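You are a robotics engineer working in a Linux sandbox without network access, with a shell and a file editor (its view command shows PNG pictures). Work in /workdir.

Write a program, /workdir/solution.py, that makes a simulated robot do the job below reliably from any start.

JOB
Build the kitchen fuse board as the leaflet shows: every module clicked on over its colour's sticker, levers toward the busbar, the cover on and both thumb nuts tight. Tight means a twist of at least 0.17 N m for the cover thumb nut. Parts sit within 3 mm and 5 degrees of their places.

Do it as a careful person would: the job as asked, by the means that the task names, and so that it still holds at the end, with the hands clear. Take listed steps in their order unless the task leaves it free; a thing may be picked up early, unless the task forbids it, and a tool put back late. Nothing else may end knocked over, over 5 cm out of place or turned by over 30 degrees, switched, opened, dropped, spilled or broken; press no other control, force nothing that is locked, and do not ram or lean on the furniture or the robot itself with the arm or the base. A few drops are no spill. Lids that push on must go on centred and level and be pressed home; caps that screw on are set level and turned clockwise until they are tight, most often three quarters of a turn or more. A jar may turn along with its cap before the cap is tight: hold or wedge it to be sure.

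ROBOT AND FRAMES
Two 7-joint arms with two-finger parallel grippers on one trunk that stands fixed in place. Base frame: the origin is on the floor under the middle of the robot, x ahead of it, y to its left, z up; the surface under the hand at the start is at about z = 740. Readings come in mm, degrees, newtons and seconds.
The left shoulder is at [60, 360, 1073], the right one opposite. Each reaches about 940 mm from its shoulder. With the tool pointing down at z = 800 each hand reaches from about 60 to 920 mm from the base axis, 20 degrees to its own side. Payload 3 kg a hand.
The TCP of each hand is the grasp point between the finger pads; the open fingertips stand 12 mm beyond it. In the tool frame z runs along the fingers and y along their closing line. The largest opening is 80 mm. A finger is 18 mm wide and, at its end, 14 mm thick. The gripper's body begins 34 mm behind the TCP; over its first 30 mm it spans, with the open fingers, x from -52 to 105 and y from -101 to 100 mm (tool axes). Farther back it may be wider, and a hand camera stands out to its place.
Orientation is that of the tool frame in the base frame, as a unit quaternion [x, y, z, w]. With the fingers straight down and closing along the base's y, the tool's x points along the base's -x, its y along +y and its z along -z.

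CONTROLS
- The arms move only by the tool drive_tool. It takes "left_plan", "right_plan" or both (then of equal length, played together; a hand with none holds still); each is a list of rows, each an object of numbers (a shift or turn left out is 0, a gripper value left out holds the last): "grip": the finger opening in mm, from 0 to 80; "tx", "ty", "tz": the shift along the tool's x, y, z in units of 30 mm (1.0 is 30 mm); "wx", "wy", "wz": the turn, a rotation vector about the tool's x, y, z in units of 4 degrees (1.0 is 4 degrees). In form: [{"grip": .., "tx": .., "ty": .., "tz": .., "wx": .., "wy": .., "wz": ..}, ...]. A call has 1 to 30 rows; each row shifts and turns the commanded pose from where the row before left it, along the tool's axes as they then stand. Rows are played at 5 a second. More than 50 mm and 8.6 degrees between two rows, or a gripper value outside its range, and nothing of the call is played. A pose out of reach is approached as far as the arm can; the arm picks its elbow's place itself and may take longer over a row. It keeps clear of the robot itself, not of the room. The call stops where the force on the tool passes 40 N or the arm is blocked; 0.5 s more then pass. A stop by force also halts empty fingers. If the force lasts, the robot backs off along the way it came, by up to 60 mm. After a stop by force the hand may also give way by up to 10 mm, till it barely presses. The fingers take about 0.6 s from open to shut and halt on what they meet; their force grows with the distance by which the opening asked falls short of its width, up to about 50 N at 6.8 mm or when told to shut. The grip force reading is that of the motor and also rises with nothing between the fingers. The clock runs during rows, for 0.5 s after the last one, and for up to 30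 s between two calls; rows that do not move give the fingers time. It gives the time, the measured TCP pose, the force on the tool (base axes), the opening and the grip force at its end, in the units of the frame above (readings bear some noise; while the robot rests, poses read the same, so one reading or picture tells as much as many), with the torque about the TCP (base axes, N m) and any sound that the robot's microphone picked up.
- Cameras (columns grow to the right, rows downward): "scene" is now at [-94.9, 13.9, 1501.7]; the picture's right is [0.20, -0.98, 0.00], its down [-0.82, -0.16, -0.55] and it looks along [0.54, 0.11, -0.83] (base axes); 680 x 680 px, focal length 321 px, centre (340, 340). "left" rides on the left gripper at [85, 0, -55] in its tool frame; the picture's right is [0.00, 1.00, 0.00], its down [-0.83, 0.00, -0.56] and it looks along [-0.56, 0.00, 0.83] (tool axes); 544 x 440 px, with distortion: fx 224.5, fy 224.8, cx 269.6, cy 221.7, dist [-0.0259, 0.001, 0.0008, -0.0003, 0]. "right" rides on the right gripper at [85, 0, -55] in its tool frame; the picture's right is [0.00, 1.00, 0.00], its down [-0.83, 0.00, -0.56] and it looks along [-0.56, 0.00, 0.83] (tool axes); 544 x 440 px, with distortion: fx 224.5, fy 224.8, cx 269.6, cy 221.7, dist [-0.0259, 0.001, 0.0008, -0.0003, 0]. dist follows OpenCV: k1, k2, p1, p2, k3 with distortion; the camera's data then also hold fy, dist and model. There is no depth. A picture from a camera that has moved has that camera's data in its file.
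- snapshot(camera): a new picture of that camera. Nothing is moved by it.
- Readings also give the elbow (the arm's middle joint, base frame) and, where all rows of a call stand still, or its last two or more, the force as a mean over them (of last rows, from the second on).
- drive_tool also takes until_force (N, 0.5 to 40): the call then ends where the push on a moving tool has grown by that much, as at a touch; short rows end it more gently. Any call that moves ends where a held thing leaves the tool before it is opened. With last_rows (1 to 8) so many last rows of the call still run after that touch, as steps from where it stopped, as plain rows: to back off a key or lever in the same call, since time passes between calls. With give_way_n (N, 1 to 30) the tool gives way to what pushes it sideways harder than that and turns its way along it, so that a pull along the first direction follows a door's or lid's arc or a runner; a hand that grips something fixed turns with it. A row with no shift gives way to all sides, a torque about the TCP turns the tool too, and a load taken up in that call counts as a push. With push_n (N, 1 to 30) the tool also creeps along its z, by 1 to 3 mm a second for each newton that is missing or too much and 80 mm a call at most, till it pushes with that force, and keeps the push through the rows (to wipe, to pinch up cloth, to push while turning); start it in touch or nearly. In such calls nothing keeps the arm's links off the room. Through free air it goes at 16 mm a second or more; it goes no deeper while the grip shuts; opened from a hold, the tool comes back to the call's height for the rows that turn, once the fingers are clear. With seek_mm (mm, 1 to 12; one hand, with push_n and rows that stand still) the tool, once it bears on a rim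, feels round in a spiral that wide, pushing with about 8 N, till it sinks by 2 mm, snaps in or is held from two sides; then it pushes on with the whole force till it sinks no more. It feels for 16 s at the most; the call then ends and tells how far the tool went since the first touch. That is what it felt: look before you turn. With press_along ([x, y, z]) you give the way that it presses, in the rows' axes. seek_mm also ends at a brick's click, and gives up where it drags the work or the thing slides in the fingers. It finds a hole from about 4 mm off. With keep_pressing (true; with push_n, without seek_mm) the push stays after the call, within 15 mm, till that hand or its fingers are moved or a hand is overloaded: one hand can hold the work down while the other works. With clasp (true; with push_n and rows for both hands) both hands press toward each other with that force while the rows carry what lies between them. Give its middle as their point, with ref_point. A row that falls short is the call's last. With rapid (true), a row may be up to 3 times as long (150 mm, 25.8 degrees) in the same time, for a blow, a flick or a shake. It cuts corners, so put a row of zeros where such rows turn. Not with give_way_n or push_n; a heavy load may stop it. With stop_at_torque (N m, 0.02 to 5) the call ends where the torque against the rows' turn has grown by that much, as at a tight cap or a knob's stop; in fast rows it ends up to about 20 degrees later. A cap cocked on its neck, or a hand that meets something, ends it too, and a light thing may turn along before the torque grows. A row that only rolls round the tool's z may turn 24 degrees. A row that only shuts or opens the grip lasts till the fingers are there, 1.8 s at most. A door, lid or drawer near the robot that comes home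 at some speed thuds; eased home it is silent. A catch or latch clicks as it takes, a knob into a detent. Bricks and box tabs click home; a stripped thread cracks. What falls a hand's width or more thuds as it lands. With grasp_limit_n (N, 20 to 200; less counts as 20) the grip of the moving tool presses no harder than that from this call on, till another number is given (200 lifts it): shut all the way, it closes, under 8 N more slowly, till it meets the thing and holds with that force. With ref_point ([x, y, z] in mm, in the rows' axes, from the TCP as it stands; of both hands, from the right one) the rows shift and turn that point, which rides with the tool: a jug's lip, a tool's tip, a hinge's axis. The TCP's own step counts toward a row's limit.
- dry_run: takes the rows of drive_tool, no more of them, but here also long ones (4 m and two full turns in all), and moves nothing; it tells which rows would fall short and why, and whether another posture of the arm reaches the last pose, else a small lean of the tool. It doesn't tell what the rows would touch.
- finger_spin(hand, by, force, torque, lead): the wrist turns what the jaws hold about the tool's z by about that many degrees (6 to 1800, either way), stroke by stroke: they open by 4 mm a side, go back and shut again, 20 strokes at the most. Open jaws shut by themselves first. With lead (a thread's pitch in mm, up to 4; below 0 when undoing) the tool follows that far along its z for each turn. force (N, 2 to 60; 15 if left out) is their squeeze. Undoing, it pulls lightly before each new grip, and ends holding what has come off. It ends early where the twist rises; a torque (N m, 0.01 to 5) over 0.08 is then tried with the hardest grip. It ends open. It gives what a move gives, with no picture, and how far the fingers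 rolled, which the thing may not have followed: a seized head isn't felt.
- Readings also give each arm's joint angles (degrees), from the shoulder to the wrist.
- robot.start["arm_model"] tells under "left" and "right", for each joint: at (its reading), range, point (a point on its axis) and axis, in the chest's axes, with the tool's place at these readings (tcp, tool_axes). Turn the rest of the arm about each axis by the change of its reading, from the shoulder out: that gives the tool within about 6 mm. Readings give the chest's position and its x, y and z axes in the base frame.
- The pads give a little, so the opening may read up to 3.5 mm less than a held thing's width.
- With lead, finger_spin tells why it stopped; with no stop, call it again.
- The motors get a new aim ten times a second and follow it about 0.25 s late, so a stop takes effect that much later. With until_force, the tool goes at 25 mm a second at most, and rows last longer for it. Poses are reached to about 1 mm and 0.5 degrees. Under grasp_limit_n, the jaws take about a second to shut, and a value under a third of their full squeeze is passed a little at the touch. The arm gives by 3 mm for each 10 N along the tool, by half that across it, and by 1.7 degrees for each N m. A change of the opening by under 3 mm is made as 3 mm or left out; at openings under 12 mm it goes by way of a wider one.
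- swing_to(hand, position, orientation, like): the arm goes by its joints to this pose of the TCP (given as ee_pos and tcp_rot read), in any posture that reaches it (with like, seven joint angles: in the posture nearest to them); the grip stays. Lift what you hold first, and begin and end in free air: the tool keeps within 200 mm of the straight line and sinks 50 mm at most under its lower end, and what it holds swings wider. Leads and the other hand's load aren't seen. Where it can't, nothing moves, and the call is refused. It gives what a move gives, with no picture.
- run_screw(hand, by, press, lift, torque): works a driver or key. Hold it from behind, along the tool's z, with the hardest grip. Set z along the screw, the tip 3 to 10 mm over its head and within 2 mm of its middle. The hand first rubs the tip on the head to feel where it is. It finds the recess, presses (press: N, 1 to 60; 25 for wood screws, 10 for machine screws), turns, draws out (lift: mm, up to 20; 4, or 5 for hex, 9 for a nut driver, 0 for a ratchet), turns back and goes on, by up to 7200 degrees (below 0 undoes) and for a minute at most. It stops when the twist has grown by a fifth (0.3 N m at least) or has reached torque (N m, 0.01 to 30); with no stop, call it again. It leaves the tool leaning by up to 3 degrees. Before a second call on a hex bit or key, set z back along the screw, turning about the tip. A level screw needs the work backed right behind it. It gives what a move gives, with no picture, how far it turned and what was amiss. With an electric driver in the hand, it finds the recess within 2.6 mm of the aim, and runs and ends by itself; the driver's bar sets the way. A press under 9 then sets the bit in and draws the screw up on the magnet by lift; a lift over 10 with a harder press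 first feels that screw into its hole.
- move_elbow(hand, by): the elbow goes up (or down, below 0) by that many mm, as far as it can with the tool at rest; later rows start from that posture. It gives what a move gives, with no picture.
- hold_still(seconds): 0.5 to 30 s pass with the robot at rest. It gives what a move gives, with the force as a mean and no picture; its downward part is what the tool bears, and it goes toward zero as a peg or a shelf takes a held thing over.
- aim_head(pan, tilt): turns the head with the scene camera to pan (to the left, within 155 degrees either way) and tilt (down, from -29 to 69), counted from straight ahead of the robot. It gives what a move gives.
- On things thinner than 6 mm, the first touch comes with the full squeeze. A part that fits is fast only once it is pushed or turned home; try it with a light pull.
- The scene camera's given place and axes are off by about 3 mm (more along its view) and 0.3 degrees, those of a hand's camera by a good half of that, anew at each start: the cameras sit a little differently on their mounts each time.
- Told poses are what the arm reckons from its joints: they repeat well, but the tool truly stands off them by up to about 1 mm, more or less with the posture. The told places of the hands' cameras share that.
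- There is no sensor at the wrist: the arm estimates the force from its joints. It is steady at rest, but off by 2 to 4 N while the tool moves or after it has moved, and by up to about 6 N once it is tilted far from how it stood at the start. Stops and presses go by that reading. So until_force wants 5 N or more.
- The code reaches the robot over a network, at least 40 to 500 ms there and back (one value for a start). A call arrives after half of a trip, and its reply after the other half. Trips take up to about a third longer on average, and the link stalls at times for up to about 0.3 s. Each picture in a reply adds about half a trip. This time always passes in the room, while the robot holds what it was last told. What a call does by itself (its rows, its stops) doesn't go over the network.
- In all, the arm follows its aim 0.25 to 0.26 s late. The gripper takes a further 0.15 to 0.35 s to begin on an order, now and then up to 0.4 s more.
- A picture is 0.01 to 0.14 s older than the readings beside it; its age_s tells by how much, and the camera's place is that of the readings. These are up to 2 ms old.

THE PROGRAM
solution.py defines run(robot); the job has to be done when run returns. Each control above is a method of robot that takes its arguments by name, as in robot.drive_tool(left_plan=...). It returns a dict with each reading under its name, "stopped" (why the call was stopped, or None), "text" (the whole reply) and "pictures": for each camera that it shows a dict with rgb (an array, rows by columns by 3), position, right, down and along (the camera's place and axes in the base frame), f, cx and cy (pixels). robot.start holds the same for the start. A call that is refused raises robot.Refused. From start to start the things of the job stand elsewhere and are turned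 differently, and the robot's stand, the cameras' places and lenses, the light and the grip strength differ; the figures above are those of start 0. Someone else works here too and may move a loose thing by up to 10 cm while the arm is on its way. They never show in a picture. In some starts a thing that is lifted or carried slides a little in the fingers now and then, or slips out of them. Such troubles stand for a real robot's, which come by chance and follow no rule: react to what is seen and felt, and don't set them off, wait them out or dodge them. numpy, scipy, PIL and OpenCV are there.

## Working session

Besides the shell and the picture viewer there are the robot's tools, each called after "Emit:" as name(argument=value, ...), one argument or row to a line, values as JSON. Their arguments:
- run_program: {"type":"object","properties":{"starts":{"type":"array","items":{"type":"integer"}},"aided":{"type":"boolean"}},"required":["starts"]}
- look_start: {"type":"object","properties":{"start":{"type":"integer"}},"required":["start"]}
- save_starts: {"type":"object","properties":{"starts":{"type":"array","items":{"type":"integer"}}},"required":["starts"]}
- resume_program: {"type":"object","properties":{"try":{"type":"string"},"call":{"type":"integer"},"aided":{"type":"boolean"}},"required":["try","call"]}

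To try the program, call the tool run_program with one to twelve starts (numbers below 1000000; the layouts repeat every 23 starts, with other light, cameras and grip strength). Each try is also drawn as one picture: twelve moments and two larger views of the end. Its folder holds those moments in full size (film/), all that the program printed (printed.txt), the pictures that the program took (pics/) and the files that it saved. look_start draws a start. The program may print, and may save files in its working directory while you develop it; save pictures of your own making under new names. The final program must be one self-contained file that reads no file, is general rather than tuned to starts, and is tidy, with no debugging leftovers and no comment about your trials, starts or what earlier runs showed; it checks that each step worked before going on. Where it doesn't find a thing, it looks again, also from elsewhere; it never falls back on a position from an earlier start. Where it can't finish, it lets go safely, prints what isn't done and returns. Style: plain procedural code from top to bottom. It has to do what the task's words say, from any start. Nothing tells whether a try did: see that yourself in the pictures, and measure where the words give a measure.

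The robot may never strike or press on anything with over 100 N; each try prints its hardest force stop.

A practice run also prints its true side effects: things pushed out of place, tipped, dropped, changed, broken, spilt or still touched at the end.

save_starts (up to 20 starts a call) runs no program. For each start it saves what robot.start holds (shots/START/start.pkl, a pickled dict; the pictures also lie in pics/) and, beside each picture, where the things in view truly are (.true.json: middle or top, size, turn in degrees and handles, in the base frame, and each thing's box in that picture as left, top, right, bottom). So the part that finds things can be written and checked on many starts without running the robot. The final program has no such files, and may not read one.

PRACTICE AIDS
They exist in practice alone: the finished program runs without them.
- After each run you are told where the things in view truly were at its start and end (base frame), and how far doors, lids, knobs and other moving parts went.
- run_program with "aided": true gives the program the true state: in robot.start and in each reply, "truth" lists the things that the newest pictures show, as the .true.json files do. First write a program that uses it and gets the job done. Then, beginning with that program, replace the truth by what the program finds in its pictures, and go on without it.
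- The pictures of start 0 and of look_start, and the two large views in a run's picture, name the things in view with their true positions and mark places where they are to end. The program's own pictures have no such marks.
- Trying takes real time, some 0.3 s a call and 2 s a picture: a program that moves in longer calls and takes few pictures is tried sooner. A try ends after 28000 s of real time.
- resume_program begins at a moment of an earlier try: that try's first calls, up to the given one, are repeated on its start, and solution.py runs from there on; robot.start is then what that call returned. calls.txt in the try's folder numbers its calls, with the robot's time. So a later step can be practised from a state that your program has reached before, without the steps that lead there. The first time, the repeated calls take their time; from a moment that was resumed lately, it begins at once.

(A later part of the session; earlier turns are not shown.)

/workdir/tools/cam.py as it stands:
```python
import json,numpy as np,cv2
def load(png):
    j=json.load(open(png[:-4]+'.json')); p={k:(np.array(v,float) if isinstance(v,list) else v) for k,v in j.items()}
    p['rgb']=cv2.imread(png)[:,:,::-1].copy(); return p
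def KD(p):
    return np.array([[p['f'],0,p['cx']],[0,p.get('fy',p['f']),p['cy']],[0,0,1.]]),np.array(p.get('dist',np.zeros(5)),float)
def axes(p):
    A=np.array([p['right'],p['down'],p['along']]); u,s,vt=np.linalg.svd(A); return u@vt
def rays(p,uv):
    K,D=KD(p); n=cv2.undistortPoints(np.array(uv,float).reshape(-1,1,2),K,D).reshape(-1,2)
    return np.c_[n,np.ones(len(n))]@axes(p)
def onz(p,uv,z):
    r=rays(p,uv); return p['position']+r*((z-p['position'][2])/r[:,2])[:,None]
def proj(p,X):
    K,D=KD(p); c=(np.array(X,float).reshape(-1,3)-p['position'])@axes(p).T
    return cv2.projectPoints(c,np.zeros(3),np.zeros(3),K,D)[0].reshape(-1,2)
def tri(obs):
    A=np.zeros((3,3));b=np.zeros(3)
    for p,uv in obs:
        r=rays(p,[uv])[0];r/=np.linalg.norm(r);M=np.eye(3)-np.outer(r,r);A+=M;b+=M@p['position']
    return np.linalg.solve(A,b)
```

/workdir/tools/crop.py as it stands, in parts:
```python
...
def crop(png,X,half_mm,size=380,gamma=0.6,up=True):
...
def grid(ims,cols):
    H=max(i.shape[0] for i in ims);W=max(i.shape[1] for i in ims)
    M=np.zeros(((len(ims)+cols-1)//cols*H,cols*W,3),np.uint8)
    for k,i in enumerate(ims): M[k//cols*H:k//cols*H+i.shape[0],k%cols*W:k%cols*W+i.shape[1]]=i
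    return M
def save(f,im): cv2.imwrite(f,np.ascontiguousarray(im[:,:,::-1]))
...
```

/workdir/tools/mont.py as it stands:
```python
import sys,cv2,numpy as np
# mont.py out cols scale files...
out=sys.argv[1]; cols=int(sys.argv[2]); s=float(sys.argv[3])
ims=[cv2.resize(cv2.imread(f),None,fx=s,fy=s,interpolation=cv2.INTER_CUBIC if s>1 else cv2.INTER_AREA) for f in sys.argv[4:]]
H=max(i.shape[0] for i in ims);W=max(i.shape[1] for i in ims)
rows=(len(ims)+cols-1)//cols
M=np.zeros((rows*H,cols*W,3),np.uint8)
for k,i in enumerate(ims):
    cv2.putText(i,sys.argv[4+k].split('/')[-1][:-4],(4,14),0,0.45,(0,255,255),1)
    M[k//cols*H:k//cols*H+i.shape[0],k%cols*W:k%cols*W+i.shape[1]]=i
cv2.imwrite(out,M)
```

Emit:
run_program(
  starts=[23,30,33,37],
)

```text
start 23: the program ran to its end; ended at 22 s after 25 calls; force stops 0; side effects: none; picture: runs/010_start23/film.png
truly, at the start (base frame, mm): fuse board case middle [552.0, 125.0, 776.0], turned 177.0 degrees; cable entry grommet middle [640.0, 247.0, 751.0], turned 120.0 degrees; cable entry grommet middle [599.0, 337.0, 751.0], turned 61.0 degrees; cable entry grommet middle [307.0, 60.0, 751.0], turned 79.0 degrees; yellow busbar middle [338.0, 179.0, 753.0], turned -96.0 degrees; fuse board cover middle [571.0, -58.0, 754.0], turned -180.0 degrees; red isolator middle [354.0, -53.0, 758.0], turned -171.0 degrees; yellow safety trip middle [245.0, -46.0, 758.0], turned -46.0 degrees; black hob breaker middle [794.0, -4.0, 777.0], turned 169.0 degrees; purple oven breaker middle [788.0, 150.0, 777.0], turned 166.0 degrees; blue worktop breaker middle [354.0, 51.0, 777.0], turned 169.0 degrees; orange washer breaker middle [731.0, 273.0, 777.0], turned 168.0 degrees; pink fridge breaker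 middle [851.0, -17.0, 777.0], turned 161.0 degrees; green lighting breaker middle [715.0, 126.0, 777.0], turned -180.0 degrees; blanking module middle [874.0, 373.0, 749.0], turned 116.0 degrees; rail end stop middle [849.0, 271.0, 759.0], turned -165.0 degrees
truly, at the end (base frame, mm): fuse board case middle [552.0, 125.0, 776.0], turned 177.0 degrees; cable entry grommet middle [640.0, 247.0, 751.0], turned 120.0 degrees; cable entry grommet middle [599.0, 337.0, 751.0], turned 61.0 degrees; cable entry grommet middle [307.0, 60.0, 751.0], turned 79.0 degrees; yellow busbar middle [338.0, 179.0, 753.0], turned -96.0 degrees; fuse board cover middle [571.0, -58.0, 754.0], turned -180.0 degrees; red isolator middle [354.0, -53.0, 758.0], turned -171.0 degrees; yellow safety trip middle [245.0, -46.0, 758.0], turned -46.0 degrees; black hob breaker middle [794.0, -4.0, 777.0], turned 169.0 degrees; purple oven breaker middle [788.0, 150.0, 777.0], turned 166.0 degrees; blue worktop breaker middle [354.0, 51.0, 777.0], turned 169.0 degrees; orange washer breaker middle [731.0, 273.0, 777.0], turned 168.0 degrees; pink fridge breaker middle [851.0, -17.0, 777.0], turned 161.0 degrees; green lighting breaker middle [715.0, 126.0, 777.0], turned -180.0 degrees; blanking module middle [874.0, 373.0, 749.0], turned 116.0 degrees; rail end stop middle [849.0, 271.0, 759.0], turned -165.0 degrees

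start 30: the program ran to its end; ended at 22 s after 25 calls; force stops 0; side effects: none; picture: runs/010_start30/film.png
truly, at the start (base frame, mm): fuse board case middle [578.0, 76.0, 776.0], turned -111.0 degrees; cable entry grommet middle [557.0, -116.0, 751.0], turned -46.0 degrees; cable entry grommet middle [353.0, -326.0, 751.0], turned 155.0 degrees; cable entry grommet middle [420.0, 117.0, 751.0], turned -5.0 degrees; yellow busbar middle [313.0, 105.0, 753.0], turned -125.0 degrees; fuse board cover middle [567.0, -262.0, 754.0], turned 176.0 degrees; red isolator middle [351.0, -223.0, 777.0], turned 180.0 degrees; yellow safety trip middle [250.0, -156.0, 758.0], turned -94.0 degrees; black hob breaker middle [785.0, -195.0, 777.0], turned -162.0 degrees; purple oven breaker middle [895.0, -189.0, 777.0], turned 178.0 degrees; blue worktop breaker middle [404.0, -248.0, 777.0], turned 175.0 degrees; orange washer breaker middle [732.0, -16.0, 777.0], turned -171.0 degrees; pink fridge breaker middle [786.0, -78.0, 777.0], turned 165.0 degrees; green lighting breaker middle [729.0, -194.0, 777.0], turned 172.0 degrees; blanking module middle [837.0, 69.0, 749.0], turned 103.0 degrees; rail end stop middle [728.0, -98.0, 759.0], turned -179.0 degrees
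truly, at the end (base frame, mm): fuse board case middle [578.0, 76.0, 776.0], turned -111.0 degrees; cable entry grommet middle [557.0, -116.0, 751.0], turned -46.0 degrees; cable entry grommet middle [353.0, -326.0, 751.0], turned 155.0 degrees; cable entry grommet middle [420.0, 117.0, 751.0], turned -5.0 degrees; yellow busbar middle [313.0, 105.0, 753.0], turned -125.0 degrees; fuse board cover middle [567.0, -262.0, 754.0], turned 176.0 degrees; red isolator middle [351.0, -223.0, 777.0], turned 180.0 degrees; yellow safety trip middle [250.0, -156.0, 758.0], turned -94.0 degrees; black hob breaker middle [785.0, -195.0, 777.0], turned -162.0 degrees; purple oven breaker middle [895.0, -189.0, 777.0], turned 178.0 degrees; blue worktop breaker middle [404.0, -248.0, 777.0], turned 175.0 degrees; orange washer breaker middle [732.0, -16.0, 777.0], turned -171.0 degrees; pink fridge breaker middle [786.0, -78.0, 777.0], turned 165.0 degrees; green lighting breaker middle [729.0, -194.0, 777.0], turned 172.0 degrees; blanking module middle [837.0, 69.0, 749.0], turned 103.0 degrees; rail end stop middle [728.0, -98.0, 759.0], turned -179.0 degrees

start 33: the program ran to its end; ended at 27 s after 25 calls; force stops 0; side effects: none; picture: runs/010_start33/film.png
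truly, at the start (base frame, mm): fuse board case middle [579.0, -48.0, 776.0], turned 179.0 degrees; cable entry grommet middle [599.0, 135.0, 751.0], turned -20.0 degrees; cable entry grommet middle [240.0, -284.0, 751.0], turned 147.0 degrees; cable entry grommet middle [487.0, 214.0, 751.0], turned -88.0 degrees; yellow busbar middle [292.0, 167.0, 753.0], turned 109.0 degrees; fuse board cover middle [575.0, -243.0, 754.0], turned 178.0 degrees; red isolator middle [323.0, -98.0, 758.0], turned -44.0 degrees; yellow safety trip middle [357.0, -356.0, 758.0], turned -104.0 degrees; black hob breaker middle [784.0, -133.0, 777.0], turned -168.0 degrees; purple oven breaker middle [882.0, -258.0, 777.0], turned -164.0 degrees; blue worktop breaker middle [386.0, -249.0, 777.0], turned 159.0 degrees; orange washer breaker middle [753.0, -28.0, 777.0], turned -166.0 degrees; pink fridge breaker middle [858.0, -154.0, 777.0], turned -168.0 degrees; green lighting breaker middle [735.0, -142.0, 777.0], turned 177.0 degrees; blanking module middle [800.0, -259.0, 749.0], turned 5.0 degrees; rail end stop middle [834.0, -20.0, 759.0], turned -164.0 degrees
truly, at the end (base frame, mm): fuse board case middle [579.0, -48.0, 776.0], turned 179.0 degrees; cable entry grommet middle [599.0, 135.0, 751.0], turned -20.0 degrees; cable entry grommet middle [240.0, -284.0, 751.0], turned 147.0 degrees; cable entry grommet middle [487.0, 214.0, 751.0], turned -88.0 degrees; yellow busbar middle [292.0, 167.0, 753.0], turned 109.0 degrees; fuse board cover middle [575.0, -243.0, 754.0], turned 178.0 degrees; red isolator middle [323.0, -98.0, 758.0], turned -44.0 degrees; yellow safety trip middle [357.0, -356.0, 758.0], turned -104.0 degrees; black hob breaker middle [784.0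, -133.0, 777.0], turned -168.0 degrees; purple oven breaker middle [882.0, -258.0, 777.0], turned -164.0 degrees; blue worktop breaker middle [386.0, -249.0, 777.0], turned 159.0 degrees; orange washer breaker middle [753.0, -28.0, 777.0], turned -166.0 degrees; pink fridge breaker middle [858.0, -154.0, 777.0], turned -168.0 degrees; green lighting breaker middle [735.0, -142.0, 777.0], turned 177.0 degrees; blanking module middle [800.0, -259.0, 749.0], turned 5.0 degrees; rail end stop middle [834.0, -20.0, 759.0], turned -164.0 degrees

start 37: the program ran to its end; ended at 23 s after 25 calls; force stops 0; side effects: none; picture: runs/010_start37/film.png
truly, at the start (base frame, mm): fuse board case middle [517.0, 160.0, 776.0], turned 95.0 degrees; cable entry grommet middle [309.0, 21.0, 751.0], turned -160.0 degrees; cable entry grommet middle [361.0, 8.0, 751.0], turned -39.0 degrees; cable entry grommet middle [342.0, -160.0, 751.0], turned 45.0 degrees; yellow busbar middle [329.0, 177.0, 753.0], turned 85.0 degrees; fuse board cover middle [576.0, -73.0, 754.0], turned 177.0 degrees; red isolator middle [355.0, -89.0, 777.0], turned -179.0 degrees; yellow safety trip middle [250.0, -109.0, 758.0], turned -25.0 degrees; black hob breaker middle [778.0, -97.0, 777.0], turned -150.0 degrees; purple oven breaker middle [902.0, -82.0, 777.0], turned 141.0 degrees; blue worktop breaker middle [414.0, -114.0, 777.0], turned -171.0 degrees; orange washer breaker middle [713.0, 117.0, 777.0], turned -146.0 degrees; pink fridge breaker middle [842.0, 22.0, 777.0], turned -148.0 degrees; green lighting breaker middle [649.0, 78.0, 777.0], turned -169.0 degrees; blanking module middle [701.0, 260.0, 749.0], turned 103.0 degrees; rail end stop middle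 [838.0, 111.0, 759.0], turned -172.0 degrees
truly, at the end (base frame, mm): fuse board case middle [517.0, 160.0, 776.0], turned 95.0 degrees; cable entry grommet middle [309.0, 21.0, 751.0], turned -160.0 degrees; cable entry grommet middle [361.0, 8.0, 751.0], turned -39.0 degrees; cable entry grommet middle [342.0, -160.0, 751.0], turned 45.0 degrees; yellow busbar middle [329.0, 177.0, 753.0], turned 85.0 degrees; fuse board cover middle [576.0, -73.0, 754.0], turned 177.0 degrees; red isolator middle [355.0, -89.0, 777.0], turned -179.0 degrees; yellow safety trip middle [250.0, -109.0, 758.0], turned -25.0 degrees; black hob breaker middle [778.0, -97.0, 777.0], turned -150.0 degrees; purple oven breaker middle [902.0, -82.0, 777.0], turned 141.0 degrees; blue worktop breaker middle [414.0, -114.0, 777.0], turned -171.0 degrees; orange washer breaker middle [713.0, 117.0, 777.0], turned -146.0 degrees; pink fridge breaker middle [842.0, 22.0, 777.0], turned -148.0 degrees; green lighting breaker middle [649.0, 78.0, 777.0], turned -169.0 degrees; blanking module middle [701.0, 260.0, 749.0], turned 103.0 degrees; rail end stop middle [838.0, 111.0, 759.0], turned -172.0 degrees
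```

```bash
cd /workdir; ls runs runs/*start23 runs/*start23/pics | head -80; du -sh runs; df -h . | tail -1
```

```text
runs:
003_start0
004_start0
005_start0
006_start0
007_start0
008_start0
009_start0
010_start23
010_start30
010_start33
010_start37

runs/010_start23:
calls.txt
film
film.png
pics
printed.txt
solution.py
survey.pkl

runs/010_start23/pics:
000_left.json
000_left.png
000_right.json
000_right.png
000_scene.json
000_scene.png
003_left.json
003_left.png
004_right.json
004_right.png
007_left.json
007_left.png
008_right.json
008_right.png
010_left.json
010_left.png
011_right.json
011_right.png
013_left.json
013_left.png
014_right.json
014_right.png
017_left.json
017_left.png
018_right.json
018_right.png
020_left.json
020_left.png
021_right.json
021_right.png
023_left.json
023_left.png
024_right.json
024_right.png
027_left.json
027_left.png
028_right.json
028_right.png
209M	runs
/dev/vda        252G  1.7G   80G   3% /
```

```bash
cd /workdir && R=runs/010_start33/pics; python tools/mont.py view/a.png 4 0.9 $(ls $R/0[0-9][0-9]_{left,right}.png | grep -v 000 | sort); python tools/mont.py view/b.png 2 1.4 runs/010_start*/pics/013_left.png
```

```text
(no output)
```

View /workdir/view/a.png

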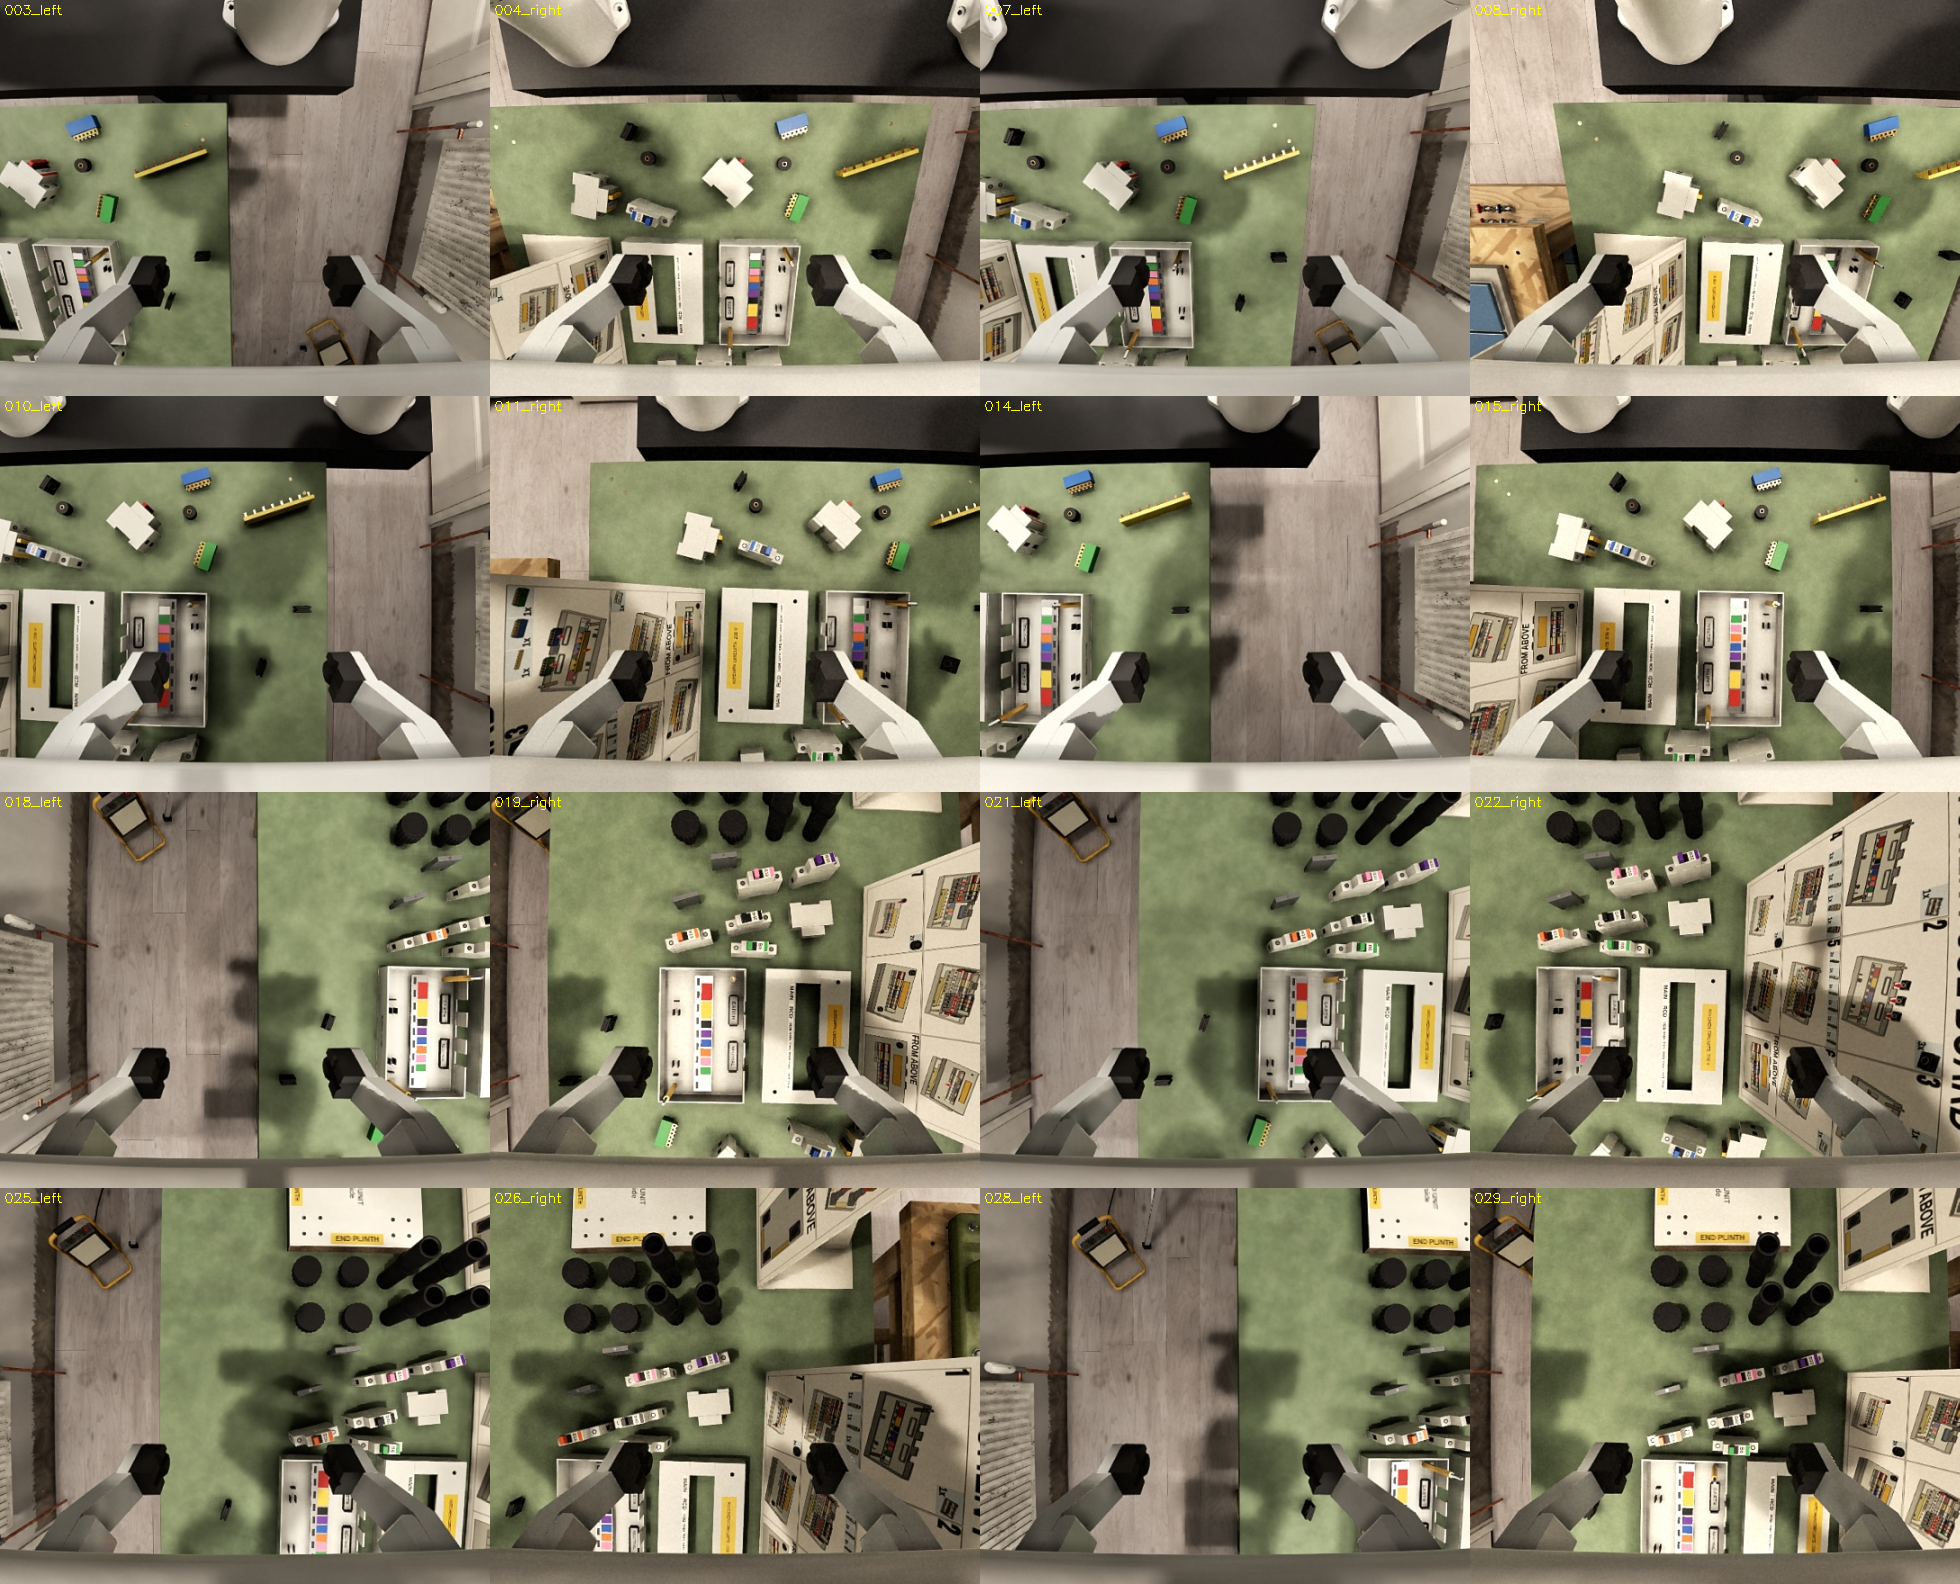

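```bash
cd /workdir && cat > /tmp/z.py <<'E'
import sys; sys.path.insert(0,'/workdir/tools')
from crop import *
ims=[]
for nm,X,h in (('grom',[597,339,752],26),('earth',[468,286,748],40),('neut',[248,185,748],40),('nut',[395,299,748],22)):
    for j in range(5): ims.append(crop(f'runs/004_start0/{nm}{j}.png',X,h,340,.5)['rgb'])
save('view/a.png',grid(ims,5))
E
python /tmp/z.py
```

```text
(no output)
```

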